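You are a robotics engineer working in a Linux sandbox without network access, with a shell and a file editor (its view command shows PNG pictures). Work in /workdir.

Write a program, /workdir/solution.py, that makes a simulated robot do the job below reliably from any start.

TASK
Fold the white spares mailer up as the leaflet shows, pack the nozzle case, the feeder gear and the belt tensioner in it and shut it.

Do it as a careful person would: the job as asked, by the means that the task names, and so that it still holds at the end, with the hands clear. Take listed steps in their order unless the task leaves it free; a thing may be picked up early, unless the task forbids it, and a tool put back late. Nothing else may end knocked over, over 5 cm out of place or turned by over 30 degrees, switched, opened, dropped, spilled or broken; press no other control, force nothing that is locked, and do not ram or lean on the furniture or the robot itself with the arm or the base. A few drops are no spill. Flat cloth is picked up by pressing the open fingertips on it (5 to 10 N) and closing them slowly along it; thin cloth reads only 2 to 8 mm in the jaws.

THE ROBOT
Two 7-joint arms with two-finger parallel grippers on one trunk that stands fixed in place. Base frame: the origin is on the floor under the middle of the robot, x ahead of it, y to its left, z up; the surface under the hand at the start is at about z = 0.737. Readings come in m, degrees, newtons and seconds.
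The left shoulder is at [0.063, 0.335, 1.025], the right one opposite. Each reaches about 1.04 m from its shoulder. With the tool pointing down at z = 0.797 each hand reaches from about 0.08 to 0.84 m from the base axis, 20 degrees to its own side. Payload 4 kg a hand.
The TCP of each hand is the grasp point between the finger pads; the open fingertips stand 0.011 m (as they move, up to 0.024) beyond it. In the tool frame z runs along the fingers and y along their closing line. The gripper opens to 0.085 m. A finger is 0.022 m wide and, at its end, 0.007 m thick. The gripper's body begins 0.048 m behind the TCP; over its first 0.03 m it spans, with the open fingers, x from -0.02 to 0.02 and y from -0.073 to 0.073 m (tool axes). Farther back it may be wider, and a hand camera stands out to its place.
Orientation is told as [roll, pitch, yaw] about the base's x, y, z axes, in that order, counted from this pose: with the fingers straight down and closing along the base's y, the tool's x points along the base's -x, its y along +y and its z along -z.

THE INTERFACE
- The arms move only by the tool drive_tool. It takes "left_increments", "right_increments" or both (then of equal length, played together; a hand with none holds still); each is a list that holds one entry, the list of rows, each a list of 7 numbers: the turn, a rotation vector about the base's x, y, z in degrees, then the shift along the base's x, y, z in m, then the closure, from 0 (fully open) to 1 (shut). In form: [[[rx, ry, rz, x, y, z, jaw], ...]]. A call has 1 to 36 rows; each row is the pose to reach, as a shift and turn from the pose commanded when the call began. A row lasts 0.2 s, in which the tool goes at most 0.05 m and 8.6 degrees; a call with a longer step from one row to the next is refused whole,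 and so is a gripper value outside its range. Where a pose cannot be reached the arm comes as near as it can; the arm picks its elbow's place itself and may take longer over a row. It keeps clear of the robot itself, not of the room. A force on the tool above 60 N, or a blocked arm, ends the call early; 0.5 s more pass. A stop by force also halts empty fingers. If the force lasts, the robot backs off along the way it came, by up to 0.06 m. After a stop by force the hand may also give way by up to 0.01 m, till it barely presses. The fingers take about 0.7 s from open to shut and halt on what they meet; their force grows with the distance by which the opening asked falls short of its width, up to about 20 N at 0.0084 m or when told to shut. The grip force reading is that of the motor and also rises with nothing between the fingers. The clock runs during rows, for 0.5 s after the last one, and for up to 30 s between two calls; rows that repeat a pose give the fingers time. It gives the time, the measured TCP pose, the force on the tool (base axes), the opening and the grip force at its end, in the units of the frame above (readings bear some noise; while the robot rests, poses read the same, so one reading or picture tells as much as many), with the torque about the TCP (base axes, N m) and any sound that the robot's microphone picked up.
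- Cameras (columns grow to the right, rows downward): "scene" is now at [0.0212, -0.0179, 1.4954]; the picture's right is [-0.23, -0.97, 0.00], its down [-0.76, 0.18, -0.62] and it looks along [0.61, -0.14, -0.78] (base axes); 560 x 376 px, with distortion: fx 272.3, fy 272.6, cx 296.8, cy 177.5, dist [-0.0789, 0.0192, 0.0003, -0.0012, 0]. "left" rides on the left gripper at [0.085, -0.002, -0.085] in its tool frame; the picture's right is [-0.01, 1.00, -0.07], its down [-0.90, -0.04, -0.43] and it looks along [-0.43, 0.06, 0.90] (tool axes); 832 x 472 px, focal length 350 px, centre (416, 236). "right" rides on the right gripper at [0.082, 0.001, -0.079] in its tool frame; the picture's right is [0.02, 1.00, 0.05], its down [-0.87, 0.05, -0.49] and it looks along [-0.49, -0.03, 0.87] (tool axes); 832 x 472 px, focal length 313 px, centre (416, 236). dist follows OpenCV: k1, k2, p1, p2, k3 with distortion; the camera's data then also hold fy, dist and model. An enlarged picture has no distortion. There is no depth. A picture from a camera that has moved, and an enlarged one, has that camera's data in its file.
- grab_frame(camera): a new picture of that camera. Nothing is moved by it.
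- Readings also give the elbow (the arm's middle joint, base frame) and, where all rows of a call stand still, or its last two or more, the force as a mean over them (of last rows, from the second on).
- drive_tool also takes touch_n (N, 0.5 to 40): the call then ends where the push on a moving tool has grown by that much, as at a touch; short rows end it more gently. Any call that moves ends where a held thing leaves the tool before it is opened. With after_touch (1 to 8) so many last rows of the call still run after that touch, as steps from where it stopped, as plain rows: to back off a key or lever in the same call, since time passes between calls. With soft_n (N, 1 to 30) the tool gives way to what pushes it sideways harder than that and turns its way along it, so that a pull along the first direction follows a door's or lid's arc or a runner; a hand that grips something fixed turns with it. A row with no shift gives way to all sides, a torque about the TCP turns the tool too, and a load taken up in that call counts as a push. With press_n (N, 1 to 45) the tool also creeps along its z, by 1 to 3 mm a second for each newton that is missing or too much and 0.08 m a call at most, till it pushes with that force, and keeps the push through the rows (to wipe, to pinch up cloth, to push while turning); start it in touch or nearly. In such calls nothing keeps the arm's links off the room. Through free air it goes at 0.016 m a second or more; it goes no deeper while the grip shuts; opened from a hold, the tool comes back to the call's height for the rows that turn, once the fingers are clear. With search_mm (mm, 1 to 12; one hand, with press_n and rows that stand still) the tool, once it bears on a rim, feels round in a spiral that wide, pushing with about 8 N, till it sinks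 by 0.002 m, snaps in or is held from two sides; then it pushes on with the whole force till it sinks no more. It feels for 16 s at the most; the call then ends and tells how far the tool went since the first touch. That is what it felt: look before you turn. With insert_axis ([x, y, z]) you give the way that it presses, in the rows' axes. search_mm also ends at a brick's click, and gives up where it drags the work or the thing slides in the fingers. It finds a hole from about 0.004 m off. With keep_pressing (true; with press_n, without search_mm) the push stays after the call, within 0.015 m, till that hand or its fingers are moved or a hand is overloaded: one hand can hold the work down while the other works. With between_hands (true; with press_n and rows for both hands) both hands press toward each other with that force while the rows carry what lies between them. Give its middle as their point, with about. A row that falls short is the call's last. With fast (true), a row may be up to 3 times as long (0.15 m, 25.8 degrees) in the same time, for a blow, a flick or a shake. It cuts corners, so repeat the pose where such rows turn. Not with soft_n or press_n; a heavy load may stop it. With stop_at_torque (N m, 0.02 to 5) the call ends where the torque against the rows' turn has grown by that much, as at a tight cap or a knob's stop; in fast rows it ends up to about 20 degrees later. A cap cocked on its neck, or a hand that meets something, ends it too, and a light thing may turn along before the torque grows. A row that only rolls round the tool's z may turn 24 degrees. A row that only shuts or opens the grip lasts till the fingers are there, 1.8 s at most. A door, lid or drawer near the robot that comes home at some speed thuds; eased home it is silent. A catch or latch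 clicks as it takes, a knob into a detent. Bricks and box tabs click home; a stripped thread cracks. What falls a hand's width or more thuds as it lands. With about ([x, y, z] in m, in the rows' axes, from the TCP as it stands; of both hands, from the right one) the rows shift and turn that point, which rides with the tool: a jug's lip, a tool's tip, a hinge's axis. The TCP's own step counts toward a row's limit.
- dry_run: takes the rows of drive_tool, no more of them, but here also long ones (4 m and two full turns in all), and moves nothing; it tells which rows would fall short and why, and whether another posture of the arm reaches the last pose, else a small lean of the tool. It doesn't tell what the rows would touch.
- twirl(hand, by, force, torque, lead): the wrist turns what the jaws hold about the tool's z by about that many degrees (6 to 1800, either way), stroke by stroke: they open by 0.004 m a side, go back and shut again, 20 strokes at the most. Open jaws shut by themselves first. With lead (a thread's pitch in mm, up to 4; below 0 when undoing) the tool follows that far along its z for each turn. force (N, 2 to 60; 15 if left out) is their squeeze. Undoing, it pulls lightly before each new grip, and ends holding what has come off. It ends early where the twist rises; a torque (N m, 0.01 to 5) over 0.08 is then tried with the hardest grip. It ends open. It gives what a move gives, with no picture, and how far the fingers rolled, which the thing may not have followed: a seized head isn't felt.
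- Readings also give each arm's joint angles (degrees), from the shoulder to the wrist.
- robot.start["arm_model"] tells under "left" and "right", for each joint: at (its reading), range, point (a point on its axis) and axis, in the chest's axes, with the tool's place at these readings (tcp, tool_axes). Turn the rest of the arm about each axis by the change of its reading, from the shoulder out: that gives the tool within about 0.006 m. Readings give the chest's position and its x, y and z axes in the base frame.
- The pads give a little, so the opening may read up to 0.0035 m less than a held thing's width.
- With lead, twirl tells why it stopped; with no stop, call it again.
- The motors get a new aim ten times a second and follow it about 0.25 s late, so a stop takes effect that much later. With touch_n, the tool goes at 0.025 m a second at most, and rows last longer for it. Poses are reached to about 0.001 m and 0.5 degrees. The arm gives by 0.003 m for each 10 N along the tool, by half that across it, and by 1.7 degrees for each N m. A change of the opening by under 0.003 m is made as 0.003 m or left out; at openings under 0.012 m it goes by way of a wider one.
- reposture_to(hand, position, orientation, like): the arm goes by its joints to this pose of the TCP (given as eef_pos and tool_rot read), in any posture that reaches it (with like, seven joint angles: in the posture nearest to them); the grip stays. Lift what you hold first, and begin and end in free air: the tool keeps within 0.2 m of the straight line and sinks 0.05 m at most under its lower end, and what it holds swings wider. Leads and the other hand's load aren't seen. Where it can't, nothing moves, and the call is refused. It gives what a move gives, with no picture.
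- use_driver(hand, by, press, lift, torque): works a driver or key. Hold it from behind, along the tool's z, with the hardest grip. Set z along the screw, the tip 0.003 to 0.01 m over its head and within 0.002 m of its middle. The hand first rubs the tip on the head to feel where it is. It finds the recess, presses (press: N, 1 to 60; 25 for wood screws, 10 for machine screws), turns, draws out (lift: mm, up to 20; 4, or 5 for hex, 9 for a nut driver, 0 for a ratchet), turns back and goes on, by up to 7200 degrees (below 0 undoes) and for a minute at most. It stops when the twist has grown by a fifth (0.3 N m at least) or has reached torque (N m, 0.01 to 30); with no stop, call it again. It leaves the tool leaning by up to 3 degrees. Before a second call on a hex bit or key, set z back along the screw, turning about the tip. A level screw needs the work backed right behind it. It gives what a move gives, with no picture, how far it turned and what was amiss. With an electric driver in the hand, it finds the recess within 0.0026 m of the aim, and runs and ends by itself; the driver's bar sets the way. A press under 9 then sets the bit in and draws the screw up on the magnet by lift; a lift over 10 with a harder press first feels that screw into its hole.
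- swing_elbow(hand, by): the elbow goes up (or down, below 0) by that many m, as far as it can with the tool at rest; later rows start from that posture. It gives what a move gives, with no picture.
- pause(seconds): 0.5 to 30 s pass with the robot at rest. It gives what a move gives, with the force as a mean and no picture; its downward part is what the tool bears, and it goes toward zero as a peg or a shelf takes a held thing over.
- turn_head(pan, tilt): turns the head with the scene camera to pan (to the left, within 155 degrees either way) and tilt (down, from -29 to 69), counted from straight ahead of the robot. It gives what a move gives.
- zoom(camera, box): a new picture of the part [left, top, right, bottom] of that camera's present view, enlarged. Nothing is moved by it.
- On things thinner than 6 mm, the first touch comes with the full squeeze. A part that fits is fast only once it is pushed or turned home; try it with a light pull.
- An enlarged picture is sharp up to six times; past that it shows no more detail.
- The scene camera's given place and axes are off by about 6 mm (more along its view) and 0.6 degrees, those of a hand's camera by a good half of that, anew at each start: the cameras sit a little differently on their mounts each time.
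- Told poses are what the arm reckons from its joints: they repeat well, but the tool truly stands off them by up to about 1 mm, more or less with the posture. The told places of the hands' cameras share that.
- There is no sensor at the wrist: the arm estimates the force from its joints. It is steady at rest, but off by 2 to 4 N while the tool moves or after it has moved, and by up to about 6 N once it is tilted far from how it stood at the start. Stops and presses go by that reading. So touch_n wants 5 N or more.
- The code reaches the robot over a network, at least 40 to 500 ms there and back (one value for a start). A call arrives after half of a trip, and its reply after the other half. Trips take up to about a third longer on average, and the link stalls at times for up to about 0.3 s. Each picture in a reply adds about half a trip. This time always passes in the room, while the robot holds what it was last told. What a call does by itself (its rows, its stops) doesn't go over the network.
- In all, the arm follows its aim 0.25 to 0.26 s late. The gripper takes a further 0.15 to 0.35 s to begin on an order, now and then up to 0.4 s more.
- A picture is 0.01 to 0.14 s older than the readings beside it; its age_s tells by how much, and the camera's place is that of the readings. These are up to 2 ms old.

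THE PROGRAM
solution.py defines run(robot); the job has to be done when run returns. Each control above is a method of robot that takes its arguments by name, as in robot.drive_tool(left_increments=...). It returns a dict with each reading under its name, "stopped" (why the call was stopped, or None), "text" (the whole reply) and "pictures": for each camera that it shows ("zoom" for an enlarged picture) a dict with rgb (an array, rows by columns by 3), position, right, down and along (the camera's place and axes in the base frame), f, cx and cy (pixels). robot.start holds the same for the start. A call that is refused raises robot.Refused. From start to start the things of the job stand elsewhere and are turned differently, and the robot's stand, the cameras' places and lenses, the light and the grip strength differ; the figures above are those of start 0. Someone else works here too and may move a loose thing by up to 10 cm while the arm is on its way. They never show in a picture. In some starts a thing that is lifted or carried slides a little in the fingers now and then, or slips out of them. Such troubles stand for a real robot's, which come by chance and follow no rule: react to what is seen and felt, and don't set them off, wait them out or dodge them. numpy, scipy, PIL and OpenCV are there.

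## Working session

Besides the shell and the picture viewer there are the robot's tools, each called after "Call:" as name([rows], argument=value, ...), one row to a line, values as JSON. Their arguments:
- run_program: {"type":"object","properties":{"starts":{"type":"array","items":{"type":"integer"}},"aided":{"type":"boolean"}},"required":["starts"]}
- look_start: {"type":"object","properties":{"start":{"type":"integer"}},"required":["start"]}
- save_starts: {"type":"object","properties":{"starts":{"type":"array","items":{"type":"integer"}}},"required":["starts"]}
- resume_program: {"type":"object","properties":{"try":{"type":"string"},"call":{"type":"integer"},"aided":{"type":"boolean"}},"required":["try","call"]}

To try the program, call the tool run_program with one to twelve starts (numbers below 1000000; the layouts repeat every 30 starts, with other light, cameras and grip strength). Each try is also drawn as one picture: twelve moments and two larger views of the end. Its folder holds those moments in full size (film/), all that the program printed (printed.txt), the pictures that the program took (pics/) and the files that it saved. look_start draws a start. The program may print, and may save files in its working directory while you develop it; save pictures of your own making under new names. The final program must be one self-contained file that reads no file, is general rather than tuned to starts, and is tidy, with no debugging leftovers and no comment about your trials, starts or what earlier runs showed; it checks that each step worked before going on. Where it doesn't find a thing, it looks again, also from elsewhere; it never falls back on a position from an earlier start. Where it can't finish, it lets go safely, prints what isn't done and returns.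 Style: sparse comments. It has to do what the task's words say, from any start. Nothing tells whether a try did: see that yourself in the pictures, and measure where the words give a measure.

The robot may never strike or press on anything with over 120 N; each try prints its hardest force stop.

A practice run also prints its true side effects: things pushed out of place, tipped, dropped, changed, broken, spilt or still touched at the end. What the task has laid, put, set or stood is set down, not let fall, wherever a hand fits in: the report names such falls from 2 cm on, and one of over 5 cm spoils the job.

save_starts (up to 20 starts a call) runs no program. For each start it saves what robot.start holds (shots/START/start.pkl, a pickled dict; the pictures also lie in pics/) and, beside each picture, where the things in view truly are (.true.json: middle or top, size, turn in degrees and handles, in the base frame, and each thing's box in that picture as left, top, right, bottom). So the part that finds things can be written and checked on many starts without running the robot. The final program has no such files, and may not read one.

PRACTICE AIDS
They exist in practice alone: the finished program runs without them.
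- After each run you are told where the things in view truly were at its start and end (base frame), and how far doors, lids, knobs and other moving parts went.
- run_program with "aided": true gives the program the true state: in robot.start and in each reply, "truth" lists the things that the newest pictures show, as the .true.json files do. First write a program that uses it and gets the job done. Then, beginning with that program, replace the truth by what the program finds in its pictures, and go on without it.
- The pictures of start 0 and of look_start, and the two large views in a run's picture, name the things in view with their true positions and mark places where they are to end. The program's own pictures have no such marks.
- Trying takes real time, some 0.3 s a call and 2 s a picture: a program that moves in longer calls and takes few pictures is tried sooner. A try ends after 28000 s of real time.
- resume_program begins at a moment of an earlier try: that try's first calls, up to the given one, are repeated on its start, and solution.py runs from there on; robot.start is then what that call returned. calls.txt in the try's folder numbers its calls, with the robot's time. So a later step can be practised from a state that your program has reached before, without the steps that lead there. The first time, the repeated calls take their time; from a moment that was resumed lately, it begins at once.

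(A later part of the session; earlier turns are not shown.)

Call:
run_program(starts=[29,26,2,10], aided=true)

```text
start 29: the program ran to its end; ended at 132 s after 69 calls; force stops 0; side effects: none; picture: runs/036_start29/film.png
truly, at the start (base frame, m): white spares mailer middle [0.61, -0.132, 0.738], turned -69.0 degrees; nozzle case middle [0.695, 0.182, 0.744], turned 80.0 degrees; white spares mailer inside top [0.614, -0.13, 0.739], turned -69.0 degrees; feeder gear middle [0.703, -0.411, 0.745], turned 31.0 degrees; belt tensioner middle [0.487, -0.321, 0.744], turned 66.0 degrees; white spares mailer right front ear middle [0.571, -0.267, 0.738], turned to -0.0 degrees (shut 90.0, open 0.0); white spares mailer right wall top middle [0.669, -0.287, 0.738], turned to -0.0 degrees (shut 90.0, open 0.0); white spares mailer right outer wall middle [0.656, -0.251, 0.738], turned to -0.0 degrees (shut 90.0, open 0.0); white spares mailer right inner wall middle [0.683, -0.321, 0.738], turned to -0.0 degrees (shut 90.0, open 0.0); white spares mailer front wall middle [0.53, -0.163, 0.738], turned to 0.0 degrees (shut 90.0, open 0.0); white spares mailer left front ear middle [0.49, -0.057, 0.738], turned to -0.0 degrees (shut 90.0, open 0.0); white spares mailer left inner wall middle [0.537, 0.057, 0.738], turned to -0.0 degrees (shut 90.0, open 0.0); white spares mailer left wall top middle [0.55, 0.023, 0.738], turned to -0.0 degrees (shut 90.0, open 0.0); white spares mailer left outer wall middle [0.564, -0.012, 0.738], turned to -0.0 degrees (shut 90.0, open 0.0); white spares mailer right back ear middle [0.729, -0.207, 0.738], turned to 0.0 degrees (shut 90.0, open 0.0); white spares mailer back wall middle [0.69, -0.101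, 0.738], turned to -0.0 degrees (shut 90.0, open 0.0)
truly, at the end (base frame, m): white spares mailer middle [0.497, 0.002, 0.738], turned -87.0 degrees; nozzle case middle [0.598, 0.346, 0.744], turned 80.0 degrees; white spares mailer inside top [0.501, 0.002, 0.739], turned -87.0 degrees; belt tensioner middle [0.53, -0.359, 0.744], turned 66.0 degrees; white spares mailer left outer wall middle [0.491, 0.13, 0.738], turned to 0.0 degrees (shut 90.0, open 0.0); white spares mailer left back ear middle [0.576, 0.119, 0.738], turned to 0.0 degrees (shut 90.0, open 0.0); white spares mailer back wall middle [0.583, 0.006, 0.738], turned to -0.0 degrees (shut 90.0, open 0.0); white spares mailer right front ear middle [0.418, -0.114, 0.738], turned to 0.0 degrees (shut 90.0, open 0.0); white spares mailer left wall top middle [0.489, 0.168, 0.738], turned to 0.0 degrees (shut 90.0, open 0.0); white spares mailer left front ear middle [0.407, 0.111, 0.738], turned to 0.0 degrees (shut 90.0, open 0.0); white spares mailer front wall middle [0.411, -0.002, 0.738], turned to -0.0 degrees (shut 90.0, open 0.0); white spares mailer left inner wall middle [0.488, 0.205, 0.738], turned to 0.0 degrees (shut 90.0, open 0.0); white spares mailer left lid wing middle [0.662, 0.117, 0.738], turned to 0.0 degrees (shut 90.0, open 0.0); white spares mailer lid middle [0.667, 0.01, 0.738], turned to 0.0 degrees (shut 90.0, open 0.0); white spares mailer right wall top middle [0.504, -0.163, 0.738], turned to 0.0 degrees (shut 90.0, open 0.0); white spares mailer right outer wall middle [0.503, -0.126, 0.738], turned to -0.0 degrees (shut 90.0, open 0.0)
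truly, parts that move: white spares mailer right front ear turns from 90 (shut) to 0 (open) degrees: -0 at the start, -0 to -0 on the way, 0 at the end; white spares mailer right wall top turns from 90 (shut) to 0 (open) degrees: -0 at the start, -0 to -0 on the way, 0 at the end; white spares mailer right outer wall turns from 90 (shut) to 0 (open) degrees: -0 at the start, -0 to -0 on the way, -0 at the end; white spares mailer right inner wall turns from 90 (shut) to 0 (open) degrees: -0 at the start, -0 to -0 on the way, 0 at the end; white spares mailer front wall turns from 90 (shut) to 0 (open) degrees: 0 at the start, 0 to 0 on the way, -0 at the end; white spares mailer left front ear turns from 90 (shut) to 0 (open) degrees: -0 at the start, -0 to -0 on the way, 0 at the end; white spares mailer left inner wall turns from 90 (shut) to 0 (open) degrees: -0 at the start, -0 to -0 on the way, 0 at the end; white spares mailer left wall top turns from 90 (shut) to 0 (open) degrees: -0 at the start, -0 to -0 on the way, 0 at the end
step 3 t122 Trouble('a move ended early: out of reach')
Stopped: a move ended early: out of reach. Not done: fold up the front wall; fold up the back wall; fold in the right ears; fold in the left ears; lock the left side wall; lock the right side wall; pack the spares; fold the tuck flap; fold in the right wing; fold in the left wing; shut the lid.
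t132 Fmax 9

start 26: the program ran to its end; ended at 439 s after 207 calls; force stops 0; side effects: none; picture: runs/036_start26/film.png
truly, at the start (base frame, m): white spares mailer middle [0.701, -0.011, 0.735], turned 76.0 degrees; nozzle case middle [0.641, 0.293, 0.741], turned 11.0 degrees; white spares mailer inside top [0.697, -0.01, 0.736], turned 76.0 degrees; feeder gear middle [0.563, -0.337, 0.741], turned 119.0 degrees; belt tensioner middle [0.659, -0.307, 0.741], turned 65.0 degrees; white spares mailer tuck flap middle [0.457, 0.05, 0.735], turned to -0.0 degrees (shut 90.0, open 0.0); white spares mailer left inner wall middle [0.652, -0.207, 0.735], turned to -0.0 degrees (shut 90.0, open 0.0); white spares mailer left lid wing middle [0.51, -0.074, 0.735], turned to 0.0 degrees (shut 90.0, open 0.0); white spares mailer right lid wing middle [0.562, 0.135, 0.735], turned to 0.0 degrees (shut 90.0, open 0.0); white spares mailer left back ear middle [0.592, -0.099, 0.735], turned to 0.0 degrees (shut 90.0, open 0.0); white spares mailer left wall top middle [0.661, -0.172, 0.735], turned to -0.0 degrees (shut 90.0, open 0.0); white spares mailer lid middle [0.536, 0.031, 0.735], turned to -0.0 degrees (shut 90.0, open 0.0); white spares mailer left outer wall middle [0.67, -0.135, 0.735], turned to -0.0 degrees (shut 90.0, open 0.0); white spares mailer right back ear middle [0.646, 0.119, 0.735], turned to 0.0 degrees (shut 90.0, open 0.0); white spares mailer back wall middle [0.617, 0.01, 0.735], turned to -0.0 degrees (shut 90.0, open 0.0); white spares mailer left front ear middle [0.756, -0.14, 0.735], turned to -0.0 degrees (shut 90.0, open 0.0)
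truly, at the end (base frame, m): white spares mailer middle [0.588, -0.001, 0.735], turned -90.0 degrees; nozzle case middle [0.596, 0.345, 0.741], turned 11.0 degrees; white spares mailer inside top [0.592, -0.001, 0.736], turned -90.0 degrees; feeder gear middle [0.563, -0.337, 0.741], turned 119.0 degrees; belt tensioner middle [0.69, -0.343, 0.741], turned 65.0 degrees; white spares mailer tuck flap middle [0.666, -0.001, 0.933], turned to 1.1 degrees (shut 90.0, open 0.0); white spares mailer left lid wing middle [0.656, 0.107, 0.852], turned to -0.1 degrees (shut 90.0, open 0.0); white spares mailer lid middle [0.656, -0.001, 0.853], turned to 0.9 degrees (shut 90.0, open 0.0); white spares mailer right lid wing middle [0.656, -0.108, 0.852], turned to 1.2 degrees (shut 90.0, open 0.0); white spares mailer left wall top middle [0.588, 0.089, 0.805], turned to 75.1 degrees (shut 90.0, open 0.0); white spares mailer left inner wall middle [0.588, 0.085, 0.772], turned to 104.1 degrees (shut 90.0, open 0.0); white spares mailer left front ear middle [0.559, 0.089, 0.768], turned to 89.5 degrees (shut 90.0, open 0.0); white spares mailer left outer wall middle [0.588, 0.092, 0.77], turned to 89.8 degrees (shut 90.0, open 0.0); white spares mailer right front ear middle [0.56, -0.091, 0.768], turned to 90.4 degrees (shut 90.0, open 0.0); white spares mailer left back ear middle [0.621, 0.089, 0.771], turned to 89.5 degrees (shut 90.0, open 0.0); white spares mailer front wall middle [0.536, -0.001, 0.769], turned to 89.8 degrees (shut 90.0, open 0.0)
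truly, parts that move: white spares mailer tuck flap turns from 90 (shut) to 0 (open) degrees: -0 at the start, -0 to 1.5 on the way, 1.1 at the end; white spares mailer left inner wall turns from 90 (shut) to 0 (open) degrees: -0 at the start, -0 to 110.7 on the way, 104.1 at the end; white spares mailer left lid wing turns from 90 (shut) to 0 (open) degrees: 0 at the start, -0.1 to 0.1 on the way, -0.1 at the end; white spares mailer right lid wing turns from 90 (shut) to 0 (open) degrees: 0 at the start, -1.1 to 12.6 on the way, 1.2 at the end; white spares mailer left back ear turns from 90 (shut) to 0 (open) degrees: 0 at the start, -20.3 to 153.8 on the way, 89.5 at the end; white spares mailer left wall top turns from 90 (shut) to 0 (open) degrees: -0 at the start, -0.5 to 78.3 on the way, 75.1 at the end; white spares mailer lid turns from 90 (shut) to 0 (open) degrees: -0 at the start, -0 to 12.8 on the way, 0.9 at the end; white spares mailer left outer wall turns from 90 (shut) to 0 (open) degrees: -0 at the start, -0 to 90.4 on the way, 89.8 at the end
step 7 t429 Trouble("the left side wall hasn't locked")
Stopped: the left side wall hasn't locked. Not done: lock the left side wall; lock the right side wall; pack the spares; fold the tuck flap; fold in the right wing; fold in the left wing; shut the lid.
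t439 Fmax 26

start 2: the program ran to its end; ended at 148 s after 80 calls; force stops 0; side effects: none; picture: runs/036_start2/film.png
truly, at the start (base frame, m): white spares mailer middle [0.724, -0.113, 0.745], turned 74.0 degrees; nozzle case middle [0.529, -0.271, 0.752], turned 51.0 degrees; white spares mailer inside top [0.721, -0.112, 0.747], turned 74.0 degrees; feeder gear middle [0.741, 0.185, 0.751], turned -35.0 degrees; belt tensioner middle [0.422, -0.341, 0.752], turned 13.0 degrees; white spares mailer left inner wall middle [0.67, -0.308, 0.745], turned to -0.0 degrees (shut 90.0, open 0.0); white spares mailer right lid wing middle [0.589, 0.036, 0.745], turned to 0.0 degrees (shut 90.0, open 0.0); white spares mailer left wall top middle [0.68, -0.273, 0.745], turned to -0.0 degrees (shut 90.0, open 0.0); white spares mailer tuck flap middle [0.482, -0.046, 0.745], turned to -0.0 degrees (shut 90.0, open 0.0); white spares mailer lid middle [0.56, -0.067, 0.745], turned to -0.0 degrees (shut 90.0, open 0.0); white spares mailer right back ear middle [0.673, 0.018, 0.745], turned to 0.0 degrees (shut 90.0, open 0.0); white spares mailer left back ear middle [0.613, -0.199, 0.745], turned to 0.0 degrees (shut 90.0, open 0.0); white spares mailer left outer wall middle [0.69, -0.236, 0.745], turned to -0.0 degrees (shut 90.0, open 0.0); white spares mailer left lid wing middle [0.532, -0.171, 0.745], turned to 0.0 degrees (shut 90.0, open 0.0); white spares mailer back wall middle [0.641, -0.09, 0.745], turned to -0.0 degrees (shut 90.0, open 0.0); white spares mailer right outer wall middle [0.759, 0.01, 0.745], turned to -0.0 degrees (shut 90.0, open 0.0)
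truly, at the end (base frame, m): white spares mailer middle [0.522, 0.001, 0.745], turned -88.0 degrees; nozzle case middle [0.555, -0.359, 0.752], turned 51.0 degrees; white spares mailer inside top [0.526, 0.001, 0.747], turned -88.0 degrees; feeder gear middle [0.6, 0.361, 0.751], turned -35.0 degrees; belt tensioner middle [0.422, -0.341, 0.752], turned 13.0 degrees; white spares mailer back wall middle [0.608, 0.003, 0.745], turned to -0.0 degrees (shut 90.0, open 0.0); white spares mailer left outer wall middle [0.518, 0.129, 0.745], turned to 0.0 degrees (shut 90.0, open 0.0); white spares mailer left back ear middle [0.603, 0.116, 0.745], turned to 0.0 degrees (shut 90.0, open 0.0); white spares mailer right front ear middle [0.441, -0.115, 0.745], turned to 0.0 degrees (shut 90.0, open 0.0); white spares mailer front wall middle [0.436, -0.002, 0.745], turned to -0.0 degrees (shut 90.0, open 0.0); white spares mailer left front ear middle [0.434, 0.111, 0.745], turned to 0.0 degrees (shut 90.0, open 0.0); white spares mailer left wall top middle [0.517, 0.166, 0.745], turned to 0.0 degrees (shut 90.0, open 0.0); white spares mailer lid middle [0.692, 0.006, 0.745], turned to 0.0 degrees (shut 90.0, open 0.0); white spares mailer right wall top middle [0.527, -0.165, 0.745], turned to -0.0 degrees (shut 90.0, open 0.0); white spares mailer right inner wall middle [0.529, -0.202, 0.745], turned to 0.0 degrees (shut 90.0, open 0.0); white spares mailer right outer wall middle [0.526, -0.127, 0.745], turned to 0.0 degrees (shut 90.0, open 0.0)
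truly, parts that move: white spares mailer left inner wall turns from 90 (shut) to 0 (open) degrees: -0 at the start, -0 to -0 on the way, 0 at the end; white spares mailer right lid wing turns from 90 (shut) to 0 (open) degrees: 0 at the start, 0 to 0 on the way, 0 at the end; white spares mailer left wall top turns from 90 (shut) to 0 (open) degrees: -0 at the start, -0 to -0 on the way, 0 at the end; white spares mailer tuck flap turns from 90 (shut) to 0 (open) degrees: -0 at the start, -0 to -0 on the way, -0 at the end; white spares mailer lid turns from 90 (shut) to 0 (open) degrees: -0 at the start, -0 to -0 on the way, 0 at the end; white spares mailer right back ear turns from 90 (shut) to 0 (open) degrees: 0 at the start, 0 to 0.1 on the way, 0.1 at the end; white spares mailer left back ear turns from 90 (shut) to 0 (open) degrees: 0 at the start, 0 to 0 on the way, 0 at the end; white spares mailer left outer wall turns from 90 (shut) to 0 (open) degrees: -0 at the start, -0 to -0 on the way, 0 at the end
step 3 t140 Trouble('a move ended early: out of reach')
Stopped: a move ended early: out of reach. Not done: fold up the front wall; fold up the back wall; fold in the right ears; fold in the left ears; lock the left side wall; lock the right side wall; pack the spares; fold the tuck flap; fold in the right wing; fold in the left wing; shut the lid.
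t148 Fmax 8

start 10: the program ran to its end; ended at 422 s after 202 calls; force stops 0; side effects: none; picture: runs/036_start10/film.png
truly, at the start (base frame, m): white spares mailer middle [0.594, -0.183, 0.739], turned -106.0 degrees; nozzle case middle [0.718, 0.223, 0.745], turned -6.0 degrees; white spares mailer inside top [0.598, -0.184, 0.74], turned -106.0 degrees; feeder gear middle [0.459, -0.469, 0.745], turned -53.0 degrees; belt tensioner middle [0.664, -0.411, 0.745], turned 77.0 degrees; white spares mailer right inner wall middle [0.538, -0.378, 0.739], turned to -0.0 degrees (shut 90.0, open 0.0); white spares mailer right wall top middle [0.548, -0.342, 0.739], turned to -0.0 degrees (shut 90.0, open 0.0); white spares mailer left front ear middle [0.544, -0.051, 0.739], turned to -0.0 degrees (shut 90.0, open 0.0); white spares mailer left inner wall middle [0.65, 0.012, 0.739], turned to -0.0 degrees (shut 90.0, open 0.0); white spares mailer right outer wall middle [0.559, -0.306, 0.739], turned to -0.0 degrees (shut 90.0, open 0.0); white spares mailer left wall top middle [0.64, -0.023, 0.739], turned to -0.0 degrees (shut 90.0, open 0.0); white spares mailer left outer wall middle [0.629, -0.06, 0.739], turned to -0.0 degrees (shut 90.0, open 0.0); white spares mailer right front ear middle [0.482, -0.268, 0.739], turned to -0.0 degrees (shut 90.0, open 0.0); white spares mailer right back ear middle [0.644, -0.314, 0.739], turned to 0.0 degrees (shut 90.0, open 0.0); white spares mailer front wall middle [0.512, -0.159, 0.739], turned to 0.0 degrees (shut 90.0, open 0.0); white spares mailer left back ear middle [0.706, -0.098, 0.739], turned to 0.0 degrees (shut 90.0, open 0.0)
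truly, at the end (base frame, m): white spares mailer middle [0.595, -0.001, 0.739], turned -90.0 degrees; nozzle case middle [0.65, 0.345, 0.745], turned -6.0 degrees; white spares mailer inside top [0.599, -0.001, 0.74], turned -90.0 degrees; feeder gear middle [0.459, -0.469, 0.745], turned -53.0 degrees; belt tensioner middle [0.679, -0.419, 0.745], turned 75.0 degrees; white spares mailer tuck flap middle [0.674, -0.001, 0.936], turned to 1.0 degrees (shut 90.0, open 0.0); white spares mailer left lid wing middle [0.663, 0.107, 0.856], turned to 0.2 degrees (shut 90.0, open 0.0); white spares mailer lid middle [0.664, -0.001, 0.856], turned to 0.7 degrees (shut 90.0, open 0.0); white spares mailer right lid wing middle [0.663, -0.108, 0.856], turned to 1.2 degrees (shut 90.0, open 0.0); white spares mailer left wall top middle [0.595, 0.089, 0.809], turned to 75.3 degrees (shut 90.0, open 0.0); white spares mailer left inner wall middle [0.595, 0.086, 0.776], turned to 103.9 degrees (shut 90.0, open 0.0); white spares mailer left front ear middle [0.566, 0.089, 0.772], turned to 89.5 degrees (shut 90.0, open 0.0); white spares mailer left outer wall middle [0.595, 0.093, 0.773], turned to 89.7 degrees (shut 90.0, open 0.0); white spares mailer right front ear middle [0.566, -0.091, 0.772], turned to 89.1 degrees (shut 90.0, open 0.0); white spares mailer left back ear middle [0.629, 0.089, 0.775], turned to 89.4 degrees (shut 90.0, open 0.0); white spares mailer front wall middle [0.543, -0.001, 0.773], turned to 89.2 degrees (shut 90.0, open 0.0)
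truly, parts that move: white spares mailer right inner wall turns from 90 (shut) to 0 (open) degrees: -0 at the start, -0 to 0.4 on the way, 0.4 at the end; white spares mailer right wall top turns from 90 (shut) to 0 (open) degrees: -0 at the start, -0 to 1.4 on the way, 1.2 at the end; white spares mailer left front ear turns from 90 (shut) to 0 (open) degrees: -0 at the start, -11.3 to 153.2 on the way, 89.5 at the end; white spares mailer left inner wall turns from 90 (shut) to 0 (open) degrees: -0 at the start, -0 to 110.9 on the way, 103.9 at the end; white spares mailer right outer wall turns from 90 (shut) to 0 (open) degrees: -0 at the start, -0 to 6.3 on the way, 0.5 at the end; white spares mailer left wall top turns from 90 (shut) to 0 (open) degrees: -0 at the start, -0.3 to 78.8 on the way, 75.3 at the end; white spares mailer left outer wall turns from 90 (shut) to 0 (open) degrees: -0 at the start, -0 to 90.4 on the way, 89.7 at the end; white spares mailer right front ear turns from 90 (shut) to 0 (open) degrees: -0 at the start, -11.3 to 152.6 on the way, 89.1 at the end
step 7 t412 Trouble("the left side wall hasn't locked")
Stopped: the left side wall hasn't locked. Not done: lock the left side wall; lock the right side wall; pack the spares; fold the tuck flap; fold in the right wing; fold in the left wing; shut the lid.
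t422 Fmax 23
```

```bash
cd /workdir; tail -9 runs/036_start29/trace.txt | head -5 | cut -c1-420; echo; sed -n '/^== 3/,$p' runs/036_start26/trace.txt | sed -e 's/ drive / /' -e 's/ J[-0-9,]*//g' | cut -c1-170 | grep -v -E 'view:|pause'
```

```text
t120 drive square_up:971 R 153,-139,50 w0 F-1,-0,-2 J113,10,34,-36 L 153,1,50 w0 F1,1,0 J87,-3,49,-16 | -2,-63,2 y3 t0 
  look t120 #5 ok 200/13 err 0.4,-1.5,-0.5
== 3 fold up the front wall
t122 drive fold_front:1004 R 165,-125,57 w0 F-0,1,-2 J145,22,-10,-58 L 58,27,63 w68 F0,2,-1 J78,-6,59,-26 | -0,-0,2 y0 t0  ['right hand out of reach, approached as far as the arm can: row 4 (row 4: joint 4 at its end (1 is at the shoulder); short by 0.005 m and 2.0 degrees)']
!! Trouble('a move ended early: out of reach')

== 3 fold up the front wall
t136 fold_front:1004 R 170,-141,60 w0 F1,0,-2 L 35,15,60 w85 F-0,-1,-1 | -0,-0,2 y0 t0 
  look t137 #8 ok 214/7 err 0.1,1.5,-0.1
t139 fold_front:1007 L 35,15,20 w85 F-0,-1,0 | -0,-0,2 y0 t0 
t140 fold_front:1007 L 34,16,4 w86 F-4,-8,19 | 0,1,2 y0 t0 
t142 fold_front:1009 R 56,-118,-23 w0 F1,2,-3 L 34,16,4 w86 F-3,-8,18 | 0,1,2 y0 t0 
t147 fold_front:1010 R 55,-8,38 w0 F3,-7,2 L 33,19,4 w86 F-0,-2,16 | 1,5,2 y0 t0  fw=140 lfe=-8 rfe=-8
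t158 fold_front:1012 R 170,-140,69 w0 F0,1,0 L 33,19,4 w86 F-0,-2,16 | 1,5,2 y0 t0  fw=82 lfe=-1 rfe=-1
t159 fold_front:1013 L 35,15,99 w85 F-0,-1,0 | 1,4,2 y0 t0 
  look t160 #9 ok 259/49 err -0.6,1.4,0.5 fw=83(82)
t165 fold_front:1015 R 220,-81,149 w0 F1,1,-1 | 0,1,2 y-0 t0 
== 4 fold up the back wall
t169 get_under_lid:1022 R 250,-40,170 w0 F-0,0,-2 | 0,1,2 y-0 t0 
t172 hold:983 L 45,-57,110 w56 F-1,-1,0 | 0,1,2 y-0 t0 
  look t173 #10 ok 313/33 err -0.8,0.9,0.6
t176 hold:985 L 35,-51,33 w3 F-1,-0,1 | -0,-0,2 y0 t0  fw=90
  look t176 #11 ok 184/12 err 0.9,1.3,-0.2
t177 get_under_lid:1025 L 34,-52,39 w3 F-1,-1,-0 | 1,-0,6 y0 t2  fw=88
t180 get_under_lid:1026 R 180,215,32 w0 F1,1,-3 | 1,-0,5 y0 t2 
t181 get_under_lid:1027 L 34,-52,104 w3 F-1,-1,-0 | 9,-2,69 y0 t18  fw=78
t183 get_under_lid:1028 R 57,243,26 w0 F2,1,-1 | 8,-1,73 y0 t15  fw=81 rw=3
t184 get_under_lid:1029 L 34,-52,36 w3 F0,-1,-1 | 1,-2,19 y0 t15  fw=105
t186 get_under_lid:1030 L 34,-53,36 w50 F-0,-1,-1 | 1,-1,17 y0 t16  bw=2 fw=84
t194 get_under_lid:1032 L 17,-32,110 w82 F-0,-0,1 | 1,-1,18 y0 t16  fw=82
t196 get_under_lid:1032 L 15,4,20 w85 F-1,-1,3 | 1,-1,17 y0 t17 
t198 get_under_lid:1032 L 15,7,6 w86 F-5,-3,22 | 1,2,2 y0 t0  bw=26 l=7 rw=13
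t203 fold_back:1039 R 54,53,194 w0 F-0,3,-1 L 15,7,6 w86 F-5,-3,21 | 0,2,2 y1 t0  bw=88 l=9 rw=-1 t=2
t209 fold_back:1041 R 150,204,88 w0 F1,2,-2 L 15,7,6 w86 F-5,-3,21 | 0,2,2 y1 t0  bw=39 l=0
t217 fold_back:1042 L 175,-5,94 w70 F2,-1,0 | -0,-0,2 y0 t0 
t219 fold_back:1042 L 175,-0,80 w70 F-1,-1,1 | -0,-0,2 y0 t0 
  look t220 #12 ok 316/53 err -0.2,0.9,0.5
t222 fold_back:1048 L 160,-1,19 w70 F-1,0,1 | 1,0,2 y-1 t0 
t224 fold_back:1048 L 160,1,6 w73 F-1,-4,25 | 1,0,2 y-1 t0 
t229 fold_back:1049 R 52,-24,176 w0 F1,3,-1 L 160,1,6 w73 F-1,-4,26 | 1,0,2 y-1 t0  bw=112 l=7
t231 fold_back:1050 R 29,21,75 w0 F-0,2,2 L 160,1,6 w73 F-1,-5,26 | 1,0,2 y-1 t0  bw=119 l=3
t233 fold_back:1051 R 23,-7,56 w0 F3,7,9 L 160,1,6 w73 F-1,-4,26 | 2,-2,2 y-1 t0  bw=141 lbe=-7 l=7 rbe=-7
t241 fold_back:1053 R 30,-27,163 w0 F-1,2,-2 L 160,1,6 w73 F-1,-4,26 | 2,-2,2 y-1 t0  bw=117 lbe=-7 l=2
t244 fold_back:1054 R 190,152,166 w0 F0,1,-0 L 160,1,6 w73 F-1,-4,26 | 2,-1,2 y-1 t0  bw=83 rbe=-7
t246 fold_back:1055 L 164,-3,51 w70 F-0,-1,-0 | 1,-2,2 y-1 t0  STOP stopped in row 3 (left hand): the held thing left the tool; the comman
t247 fold_back:1055 L 175,-10,111 w70 F-0,-2,1 | 1,-2,2 y-1 t0 
  look t248 #13 ok 298/56 err 0.6,0.8,0.1 bw=81(83) l=5(1) rbe=0(-7) lbe=-1(-7)
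t254 fold_back:1057 R 250,-41,169 w0 F2,3,0 | 1,-1,2 y-0 t0 
t258 repos reposture:324 R 250,-40,169 w0 F1,3,-0 | 1,-1,2 y-0 t0 
== 5 fold in the right ears
t260 hold:983 L 62,-57,111 w56 F-1,-0,0 | 1,-1,2 y-0 t0 
  look t261 #14 ok 258/29 err 0.8,0.3,0.5
t263 hold:985 L 52,-52,34 w3 F-1,1,-0 | -1,-1,2 y-0 t0  bw=81 fw=90
  look t263 #15 ok 176/15 err 1.2,0.5,0.4
t271 fold_ears:1065 R 63,34,23 w0 F1,1,2 | 0,-0,2 y1 t0  bw=70 l=1 rbe=155 rw=1
t280 fold_ears:1067 R 200,-0,109 w0 F-0,2,-2 | 1,-1,2 y-0 t0 
  look t283 #16 ok 407/50 err 1.5,1.1,0.1
t290 fold_ears:1065 R 65,-24,28 w0 F3,3,0 | 1,-1,2 y-0 t0  rbe=91 rfe=155
t299 fold_ears:1067 R 200,-1,110 w0 F-0,1,-1 | 1,-0,2 y-0 t0  rfe=91
  look t301 #17 ok 407/34 err 1.1,0.7,0.1 rfe=93(91)
== 6 fold in the left ears
t304 let_go:994 L 52,-52,34 w50 F0,-1,1 | 1,-1,2 y-0 t0  fw=82
t312 let_go:995 L 250,-40,170 w0 F0,-1,1 | 1,-1,2 y-0 t0 
t320 hold:983 R 62,-57,109 w55 F2,3,-2 | 1,-1,2 y-0 t0 
  look t321 #18 ok 269/24 err 0.5,2.3,-0.2
t324 hold:985 R 51,-52,34 w3 F-0,0,0 | 1,-0,2 y0 t0  fw=90
  look t324 #19 ok 178/15 err 0.7,1.8,0.1
t332 fold_ears:1065 L 63,34,23 w0 F-1,-2,2 | 1,0,2 y-0 t0  bw=71 lbe=154
t341 fold_ears:1067 L 200,-1,110 w0 F0,-1,2 | 1,-1,2 y-0 t0 
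  look t344 #20 ok 403/36 err 0.9,0.7,0.2
t351 fold_ears:1065 L 65,-24,29 w0 F-1,0,1 | 1,-2,2 y-0 t0  lbe=90 lfe=152
t359 fold_ears:1067 L 200,-0,111 w0 F-2,-2,-1 | 1,-1,2 y-0 t0  lfe=89
  look t362 #21 ok 392/39 err 1.1,0.8,0.3 lfe=90(89)
== 7 lock the left side wall
t368 right_back_wall:1077 L 55,165,158 w0 F-1,-1,1 | 1,-1,2 y-0 t0 
t372 right_back_wall:1078 L 54,16,190 w0 F-1,-0,-0 | 1,-2,5 y1 t3  bw=93 fw=93 l=13
t376 right_back_wall:1080 L 54,131,178 w0 F0,-1,0 | 1,-1,2 y-0 t0  bw=83 fw=90 l=1
t380 right_back_wall:1081 L 201,0,121 w0 F-1,-1,0 | 1,-1,2 y-0 t0  bw=81
  look t380 #22 ok 177/15 err 1.4,1.0,0.2 bw=84(81) l=-3(1)
t383 fold_side:1088 L 265,-7,8 w0 F-1,-2,2 | 1,-0,2 y-0 t0 
t384 fold_side:1089 R 56,-52,49 w3 F2,0,-0 | 1,-0,22 y-0 t9  fw=87 ro=6
t385 fold_side:1090 L 222,-8,8 w0 F-1,-1,1 | 1,-0,22 y-0 t9 
t386 fold_side:1091 R 51,-51,34 w3 F0,0,-1 | 1,-0,2 y-0 t0  fw=90 li=5 lo=9 lt=5 ro=1
t391 fold_side:1092 L 103,-8,122 w0 F-1,-3,0 | 1,-0,2 y-0 t0  li=7 lo=82 lt=7
t392 fold_side:1093 L 89,-8,125 w0 F-1,-1,0 | 1,-0,2 y-0 t0  lo=90
t394 fold_side:1094 L 123,-9,109 w75 F-0,-1,-0 | 1,-0,2 y-0 t0 
t397 fold_side:1095 L 77,-8,57 w76 F0,-1,2 | 1,-0,2 y-0 t0  li=25 lt=69
t402 fold_side:1096 L 83,-8,28 w23 F0,-2,3 | 1,-0,2 y-0 t0  li=94
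t404 fold_side:1098 L 86,8,20 w18 F0,-3,2 | 1,-0,2 y-0 t0  li=102
t406 fold_side:1101 L 89,8,12 w12 F2,-3,0 | 0,-0,2 y-0 t0  li=109
t408 fold_side:1102 L 90,8,12 w9 F1,-2,0 | 1,-0,2 y-0 t0  li=111
t409 fold_side:1103 L 89,8,12 w9 F1,-4,7 | 1,-0,2 y-0 t0 
t410 fold_side:1106 L 89,9,11 w18 F-2,-5,9 | 1,-0,2 y-0 t0  li=109
t412 fold_side:1101 L 89,8,12 w12 F0,-2,0 | 1,-0,2 y-0 t0 
t413 fold_side:1102 L 89,8,13 w9 F0,-2,0 | 1,-0,2 y-0 t0  li=110
t415 fold_side:1103 L 89,9,12 w9 F-1,-6,12 | 1,1,2 y-0 t0 
t417 fold_side:1106 L 88,8,10 w18 F-2,-4,11 | 2,1,2 y-0 t0  li=107 lt=72
t419 fold_side:1101 L 89,8,12 w12 F-0,-2,1 | 1,-0,2 y-0 t0  li=109 lt=70
t420 fold_side:1102 L 90,8,12 w9 F1,-2,1 | 1,-0,2 y-0 t0 
t422 fold_side:1103 L 89,9,12 w9 F-0,-4,16 | 2,1,2 y-0 t0 
t424 fold_side:1106 L 88,9,10 w18 F-1,-5,15 | 2,1,2 y-0 t0  li=104 lt=75
t426 fold_side:1107 L 87,8,11 w30 F-3,-7,14 | 2,1,2 y-0 t0  li=102 lt=77
t426 fold_side:1108 L 87,8,11 w30 F-2,-6,13 | 2,1,2 y-0 t0 
t428 fold_side:1109 L 88,-20,100 w30 F-0,-0,1 | 1,-0,2 y-0 t0  li=104 lt=75
  look t429 #23 ok 158/17 err 1.8,-0.3,0.6 lo=90(90) lt=102(75) li=90(104)
!! Trouble("the left side wall hasn't locked")
t431 give_up:1213 R 50,-52,34 w30 F0,2,-0 | -0,0,2 y-1 t0 
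t435 give_up:1214 R 50,-52,260 w30 F0,-1,-2 | -0,0,2 y-1 t0 
t436 give_up:1213 L 90,-19,100 w30 F0,-1,1 | -0,0,2 y-1 t0 
t439 give_up:1214 L 89,-19,261 w30 F1,-2,2 | -0,0,2 y-1 t0 
```

```bash
cd /workdir && wc -l src/*.py dev/*.py && cat src/a_geom.py src/b_move.py
```

```text
   153 src/a_geom.py
   197 src/b_move.py
   273 src/c_see.py
   609 src/d_job.py
    15 dev/b.py
   131 dev/base0.py
    96 dev/base1.py
    15 dev/c1.py
    15 dev/c2.py
    19 dev/e1.py
    20 dev/e10.py
    18 dev/e11.py
    15 dev/e12.py
    20 dev/e13.py
    14 dev/e14.py
    28 dev/e2.py
    17 dev/e3.py
    35 dev/e4.py
    20 dev/e5.py
    18 dev/e6.py
    21 dev/e7.py
    18 dev/e8.py
    23 dev/e9.py
    21 dev/edges.py
   105 dev/geo.py
     1 dev/model.py
    13 dev/mont.py
    19 dev/off.py
   134 dev/steps.py
    15 dev/tables.py
    18 dev/vis.py
    93 dev/wrap.py
  2209 total
"""Fold the spares mailer, pack the three spares in it and shut it.

Lengths are in mm and angles in degrees. In the mailer's frame the origin lies on the table under
the middle of its floor, x runs to its right side wall and y to its lid.
"""
import itertools

import cv2
import numpy as np
from scipy.spatial.transform import Rotation

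RIGHT, LEFT = 1, -1
NAME = {RIGHT: "right", LEFT: "left"}
UP = np.array([0.0, 0.0, 1.0])


class Trouble(Exception):
    """A step did not go as planned."""


def cs(angle):
    return np.cos(np.radians(angle)), np.sin(np.radians(angle))


def wrap(angle, low=-180):
    return (angle - low) % 360 + low


def unit(v):
    v = np.asarray(v, float)
    return v / np.maximum(np.linalg.norm(v, axis=-1, keepdims=True), 1e-9)


def rotation(vector):
    return Rotation.from_rotvec(np.radians(vector)).as_matrix()


def rotvec(matrix):
    return np.degrees(Rotation.from_matrix(matrix).as_rotvec())


def ramp(x, *knots):
    """Gives a function that interpolates, at x, the values that it is handed for the knots."""
    return lambda *values: np.interp(x, knots, values)


class Frame:
    """A frame on the table; unturned, its y points away from the robot."""

    def __init__(self, x, y, z, turn=0.0):
        self.origin, self.turn = np.array([x, y, z], float), turn
        self.axes = rotation(UP * (turn - 90))

    def to_base(self, p):
        return np.asarray(p, float) @ self.axes.T + self.origin

    def from_base(self, p):
        return (np.asarray(p, float) - self.origin) @ self.axes


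# ---------------------------------------------------------------- the mailer's cut

HALF_CARD = 1.5
PLACE = ("x", "y", "z", "turn")


def rectangle(x0, x1, y0, y1):
    return [(x0, y0), (x1, y0), (x1, y1), (x0, y1)]


def cut_pattern():
    """For each panel: parent, a point on its crease, the way away from the crease, outline."""
    tuck = [(77, 219), (77, 260), (71, 275), (55, 281.5)]
    ear = [(90, 54.5), (132, 54.5), (136, 58.5), (136, 101.5), (112, 116), (90, 117.5)]
    inner = [(169, -48.6), (234.4, -45.5), (234.4, 45.5), (169, 48.6)]
    wing = [(82.3, 123), (110, 137), (130, 157), (141, 178), (141, 191.5), (82.3, 212.5)]
    panels = {
        "floor": (None, (0, 0), (0, 0), rectangle(-93, 93, -51.5, 51.5)),
        "front wall": ("floor", (0, -51.5), (0, -1), rectangle(-90, 90, -119.5, -51.5)),
        "back wall": ("floor", (0, 51.5), (0, 1), rectangle(-90, 90, 51.5, 120.5)),
        "lid": ("back wall", (0, 120.5), (0, 1), rectangle(-82.3, 82.3, 120.5, 219)),
        "tuck": ("lid", (0, 219), (0, 1), tuck + [(-x, y) for x, y in tuck[::-1]]),
    }
    for h, side in NAME.items():
        for name, parent, crease, outline, flip in (
                ("front ear", "front wall", 90, ear, -1),
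                ("back ear", "back wall", 90, ear, 1),
                ("outer", "floor", 93, rectangle(93, 162, -52.5, 52.5), 1),
                ("top", side + " outer", 162, rectangle(162, 169, -50, 50), 1),
                ("inner", side + " top", 169, inner, 1),
                ("wing", "lid", 82.3, wing, 1)):
            outline = [(h * x, flip * y) for x, y in outline][::h * flip]
            panels[f"{side} {name}"] = (parent, (h * crease, 0), (h, 0), outline)
    return panels


PANELS = cut_pattern()


def panel_poses(angles):
    """Rotations and shifts that take the panels from the flat cut to the folded mailer."""
    poses = {None: (np.eye(3), UP * HALF_CARD)}
    folds = rotation([np.array([y, -x, 0]) * angles[name] for name, (_, _, (x, y), _) in PANELS.items()])
    for fold, (name, (parent, crease, _, _)) in zip(folds, PANELS.items()):
        pivot = np.array([*crease, 0.0])
        turn, shift = poses[parent]
        poses[name] = turn @ fold, shift + turn @ (pivot - fold @ pivot)
    return tuple(np.array([poses[name][i] for name in PANELS]) for i in (0, 1))


def panel_solids():
    """The planes that bound each panel (normal, offset, whether cut), and points along its edges."""
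    outlines = [np.array(panel[3], np.float32) for panel in PANELS.values()]
    planes, marks = np.zeros((len(PANELS), 10, 5)), []
    planes[:], planes[:, -1] = (0, 0, 1, HALF_CARD, 0), (0, 0, -1, HALF_CARD, 0)
    for i, outline in enumerate(outlines):
        for j, (a, b) in enumerate(zip(outline, np.roll(outline, -1, 0))):
            along, count = unit(b - a), int(np.linalg.norm(b - a) / 8)
            out = np.array([along[1], -along[0]])
            cut = all(cv2.pointPolygonTest(other, (a + b + out) / 2, False) < 0 for other in outlines)
            planes[i, j] = *out, 0, out @ a, cut
            marks += [(i, *(a + (b - a) * (k + 0.5) / count), z, *along, 0)
                      for k in range(count) for z in (-HALF_CARD, HALF_CARD)]
    marks = np.array(marks)
    return planes, marks[:, 0].astype(int), marks[:, 1:4], marks[:, 4:]


PLANES, MARK_PANEL, MARKS, MARK_ALONG = panel_solids()


class Shape:
    """The mailer in the base frame, for a state that holds its place and its creases' angles."""

    def __init__(self, state):
        frame = Frame(*(state[key] for key in PLACE))
        turns, shifts = panel_poses(state)
        self.turns, self.shifts = frame.axes @ turns, frame.to_base(shifts)
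        self.marks = np.einsum("nij,nj->ni", self.turns[MARK_PANEL], MARKS) + self.shifts[MARK_PANEL]
        self.along = np.einsum("nij,nj->ni", self.turns[MARK_PANEL], MARK_ALONG)

    def looks_white(self, eye, points):
        """Whether the rays from the eye through the points first meet a face of the card."""
        rays = (points - eye).reshape(-1, 3).T.astype(np.float32)
        nearest, white = np.full(rays.shape[1], np.inf), np.zeros(rays.shape[1], bool)
        for planes, turn, shift in zip(PLANES, self.turns, self.shifts):
            normals = (planes[:, :3] @ turn.T).astype(np.float32)
            slope = normals @ rays + 1e-9
            depth = (planes[:, 3] - normals @ (eye - shift)).astype(np.float32)[:, None] / slope
            entries = np.where(slope < 0, depth, 0)
            entry = entries.max(0)
            met = (entry < np.where(slope > 0, depth, np.inf).min(0)) & (entry < nearest)
            nearest[met], white[met] = entry[met], planes[entries[:, met].argmax(0), 4] == 0
        return white.reshape(points.shape[:-1])
# ---------------------------------------------------------------- arms and hands

DOWNWARD = np.diag([-1.0, 1.0, -1.0])
POSE = ("x", "y", "z", "out", "back", "camera", "gap")
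SHUT_FINGERS = np.array([(x, s * y, z) for x in (-11, 11) for s in (-1, 1)
                         for y, z in ((5, 0), (12.5, -7), (12.5, -22))])


def tip_length(gap):
    """How far the fingertips stand beyond the TCP at this opening."""
    return np.sqrt(57.15 ** 2 - (gap / 2 - 5.48) ** 2) - 32.89


def attitude(out, back, camera):
    return rotation([-back, out, 0]) @ rotation(UP * (camera - 180)) @ DOWNWARD


def mirrored(pose, h):
    pose = np.array(pose, float)
    if h == LEFT:
        pose[[0, 3, 5]] = -pose[0], -pose[3], 180 - pose[5]
    return pose


def touching(point, normal, *lean):
    """The pose in which shut fingers lie against a card that has this middle point and normal."""
    normal = np.array(normal, float)
    stand_off = HALF_CARD - (SHUT_FINGERS @ attitude(*lean).T @ normal).min()
    return [*(point + normal * stand_off), *lean, 0]


class Arm:
    def __init__(self, start, h):
        model = start["arm_model"][NAME[h]]
        chest, origin = np.array(start["chest axes"]), np.array(start["chest position"])
        self.zero, self.limits = np.array(model["at"]), np.array(model["range"])
        self.points = (model["point"] @ chest + origin) * 1000
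        self.axes = unit(model["axis"]) @ chest
        self.tcp = (model["tcp"] @ chest + origin) * 1000
        self.tool = (model["tool_axes"] @ chest).T

    def forward(self, joints):
        turn, shift, points, axes = np.eye(3), np.zeros(3), [], []
        steps = rotation(self.axes * (joints - self.zero)[:, None])
        for point, axis, step in zip(self.points, self.axes, steps):
            points.append(turn @ point + shift)
            axes.append(turn @ axis)
            turn, shift = turn @ step, shift + turn @ (point - step @ point)
        return turn @ self.tcp + shift, turn @ self.tool, np.array(points), np.array(axes)

    def posture(self, tcp, tool):
        """Elbow-up joint angles for a pose, and whether they reach it with room to spare."""
        rest, weight = np.array([0, 40, 0, 75, 0, 60, 0.0]), np.array([0, .06, .3, .06, .15, .15, .03])
        joints, wrist = rest.copy(), tcp - 310 * tool[:, 2] - self.points[0]
        joints[0] = np.degrees(np.arctan2(wrist[1], wrist[0])) * self.axes[0, 2]
        _, turn, _, axes = self.forward(joints)
        joints[6] = np.degrees(np.arctan2(np.cross(turn[:, 0], tool[:, 0]) @ axes[6], turn[:, 0] @ tool[:, 0]))
        for i in range(50):
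            place, turn, points, axes = self.forward(joints)
            error = np.r_[tcp - place, 300 * np.radians(rotvec(tool @ turn.T))]
            jacobian = np.vstack([np.cross(axes, place - points).T, 300 * axes.T])
            inverse = jacobian.T @ np.linalg.inv(jacobian @ jacobian.T + 100 * np.eye(6))
            step = np.degrees(inverse @ error)
            if i < 42:
                step += (np.eye(7) - inverse @ jacobian) @ (weight * (rest - joints))
            joints = np.clip(wrap(joints + step * 15 / max(15, abs(step).max())), *self.limits.T)
        return joints, np.linalg.norm(error) < 1 and joints[3] > 25 and abs(joints[6]) < 160


class Hands:
    """Moves the hands through poses given in a frame on the table.

    A pose is the place of the fingertips, the hand's lean outward and backward, the side that its
    camera faces (0 outward, 90 away from the robot) and the gap. The left hand's are mirrored in x.
    """

    def __init__(self, robot, frame):
        self.robot, self.frame, self.now = robot, frame, dict(robot.start)
        self.arms = {h: Arm(robot.start, h) for h in NAME}
        self.aim = {h: self.measured(h) for h in NAME}
        self.gap = {h: min(85, self.width(h)) for h in NAME}
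        self.clicked = False

    def note(self, reply):
        self.now.update(reply)
        self.clicked |= "click" in str(reply.get("heard"))
        return reply

    def measured(self, h):
        turn = Rotation.from_euler("xyz", self.now[NAME[h] + "_tool_rot"], degrees=True)
        return np.array(self.now[NAME[h] + "_eef_pos"]) * 1000, turn.as_matrix() @ DOWNWARD

    def width(self, h):
        return self.now[NAME[h] + "_width"] * 1000

    def joints(self, h):
        return np.array(self.now[NAME[h] + "_joint angles"])

    def tool_pose(self, h, pose, frame=None):
        pose, frame = mirrored(pose, h), frame or self.frame
        tool = frame.axes @ attitude(*pose[3:6])
        return frame.to_base(pose[:3]) - tool[:, 2] * tip_length(pose[6]), tool

    def pose(self, h, tool_pose=None):
        tcp, tool = tool_pose or self.aim[h]
        tip = self.frame.from_base(tcp + tool[:, 2] * tip_length(self.gap[h]))
        tool = self.frame.axes.T @ tool
        out, back = unit(-tool[:2, 2]) * np.degrees(np.arccos(np.clip(-tool[2, 2], -1, 1)))
        side = rotation([back, -out, 0]) @ tool[:, 0]
        pose = mirrored([*tip, out, back, np.degrees(np.arctan2(side[1], side[0])), self.gap[h]], h)
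        pose[5] = wrap(pose[5], -56)
        return pose

    def reaches(self, h, pose):
        return self.arms[h].posture(*self.tool_pose(h, pose))[1]

    def rows(self, ways, step):
        """Fills in rows between way points: whole poses, their first values, or dicts of changes."""
        rows = {h: [self.pose(h)] for h in ways}
        for points in zip(*ways.values()):
            goals, count = {}, 1
            for h, point in zip(ways, points):
                changes = point if isinstance(point, dict) else dict(zip(POSE, point))
                goals[h] = np.array([changes.get(key, old) for key, old in zip(POSE, rows[h][-1])])
                d = goals[h] - rows[h][-1]
                count = max(count, np.linalg.norm(d[:3]) / step, (np.hypot(*d[3:5]) + abs(d[5])) / 8)
            for h in ways:
                rows[h].extend(np.linspace(rows[h][-1], goals[h], int(np.ceil(count)) + 1)[1:])
        return {h: poses[1:] for h, poses in rows.items()}

    def move(self, ways, step=35, **options):
        rows = self.rows(ways, step)
        while any(rows.values()):
            increments = {}
            for h, poses in rows.items():
                (start, facing), listed = self.aim[h], []
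                for pose in poses[:36]:
                    tcp, tool = self.aim[h] = self.tool_pose(h, pose)
                    self.gap[h] = float(np.clip(pose[6], 0, 85))
                    listed.append(np.r_[rotvec(tool @ facing.T), (tcp - start) / 1000, 1 - self.gap[h] / 85].tolist())
                increments[NAME[h] + "_increments"] = [listed]
            reply = self.note(self.robot.drive_tool(**increments, **options))
            stopped, done = reply["stopped"] or ("out of reach" if "out of reach" in reply["text"] else ""), 36
            if stopped:
                self.aim.update({h: self.measured(h) for h in ways})
                if "as was asked" in stopped:
                    return False
                if "left the tool" not in stopped:
                    raise Trouble("a move ended early: " + stopped)
                told = reply["text"].partition("stopped in row ")[2].split()
                done = int(told[0]) - 1 if told else 0
            rows = {h: poses[done:] for h, poses in rows.items()}
        return True

    def go(self, h, *points, step=35, **changes):
        self.move({h: [*points, changes] if changes else points}, step)

    def wait(self, seconds):
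        self.note(self.robot.pause(seconds=seconds))

    def feel_down(self, h, lowest):
        """Lowers the hand till it touches, and gives the height of its fingertips."""
        if self.move({h: [dict(z=lowest)]}, step=1.2, touch_n=7):
            raise Trouble("felt nothing where the table should be")
        self.wait(0.5)
        return self.pose(h, self.measured(h))[2]

    def reposture(self, h, pose):
        tcp, tool = self.tool_pose(h, [*pose[:6], self.gap[h]])
        angles = Rotation.from_matrix(tool @ DOWNWARD).as_euler("xyz", degrees=True)
        self.note(self.robot.reposture_to(hand=NAME[h], position=(tcp / 1000).tolist(), orientation=angles.tolist(),
                                          like=self.arms[h].posture(tcp, tool)[0].tolist()))
        self.aim[h] = tcp, tool

    def unwind(self, h):
        """In free air: restores the usual posture where the wrist has flipped."""
        joints = self.joints(h)
        if abs(joints[2]) > 60 or abs(joints[4]) > 80 or joints[5] < 0:
            self.reposture(h, self.pose(h))
        elif np.linalg.norm(self.measured(h)[0] - self.aim[h][0]) > 1.5:
            self.aim[h] = self.measured(h)

    def bodies(self):
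        """Balls (x, y, z, radius) that cover both arms."""
        balls = []
        for h in NAME:
            points = self.arms[h].forward(self.joints(h))[2]
            (tcp, tool), half = self.measured(h), self.width(h) / 2
            chain = [points[1], points[3], points[5], tcp - 125 * tool[:, 2]]
            balls += [[*p, 58] for a, b in zip(chain, chain[1:]) for p in np.linspace(a, b, 9)]
            parts = [(80, 0, -100, 36), (50, 0, -150, 50), (-42, 0, -100, 28), (0, 0, -75, 45)]
            for s in (-1, 1):
                parts += [(0, s * 50, -55, 30), (0, s * (half + 15), -18, 22), (0, s * (half + 5), 8, 17)]
            balls += [[*(tcp + tool @ part[:3]), part[3]] for part in parts]
        return np.array(balls)
```

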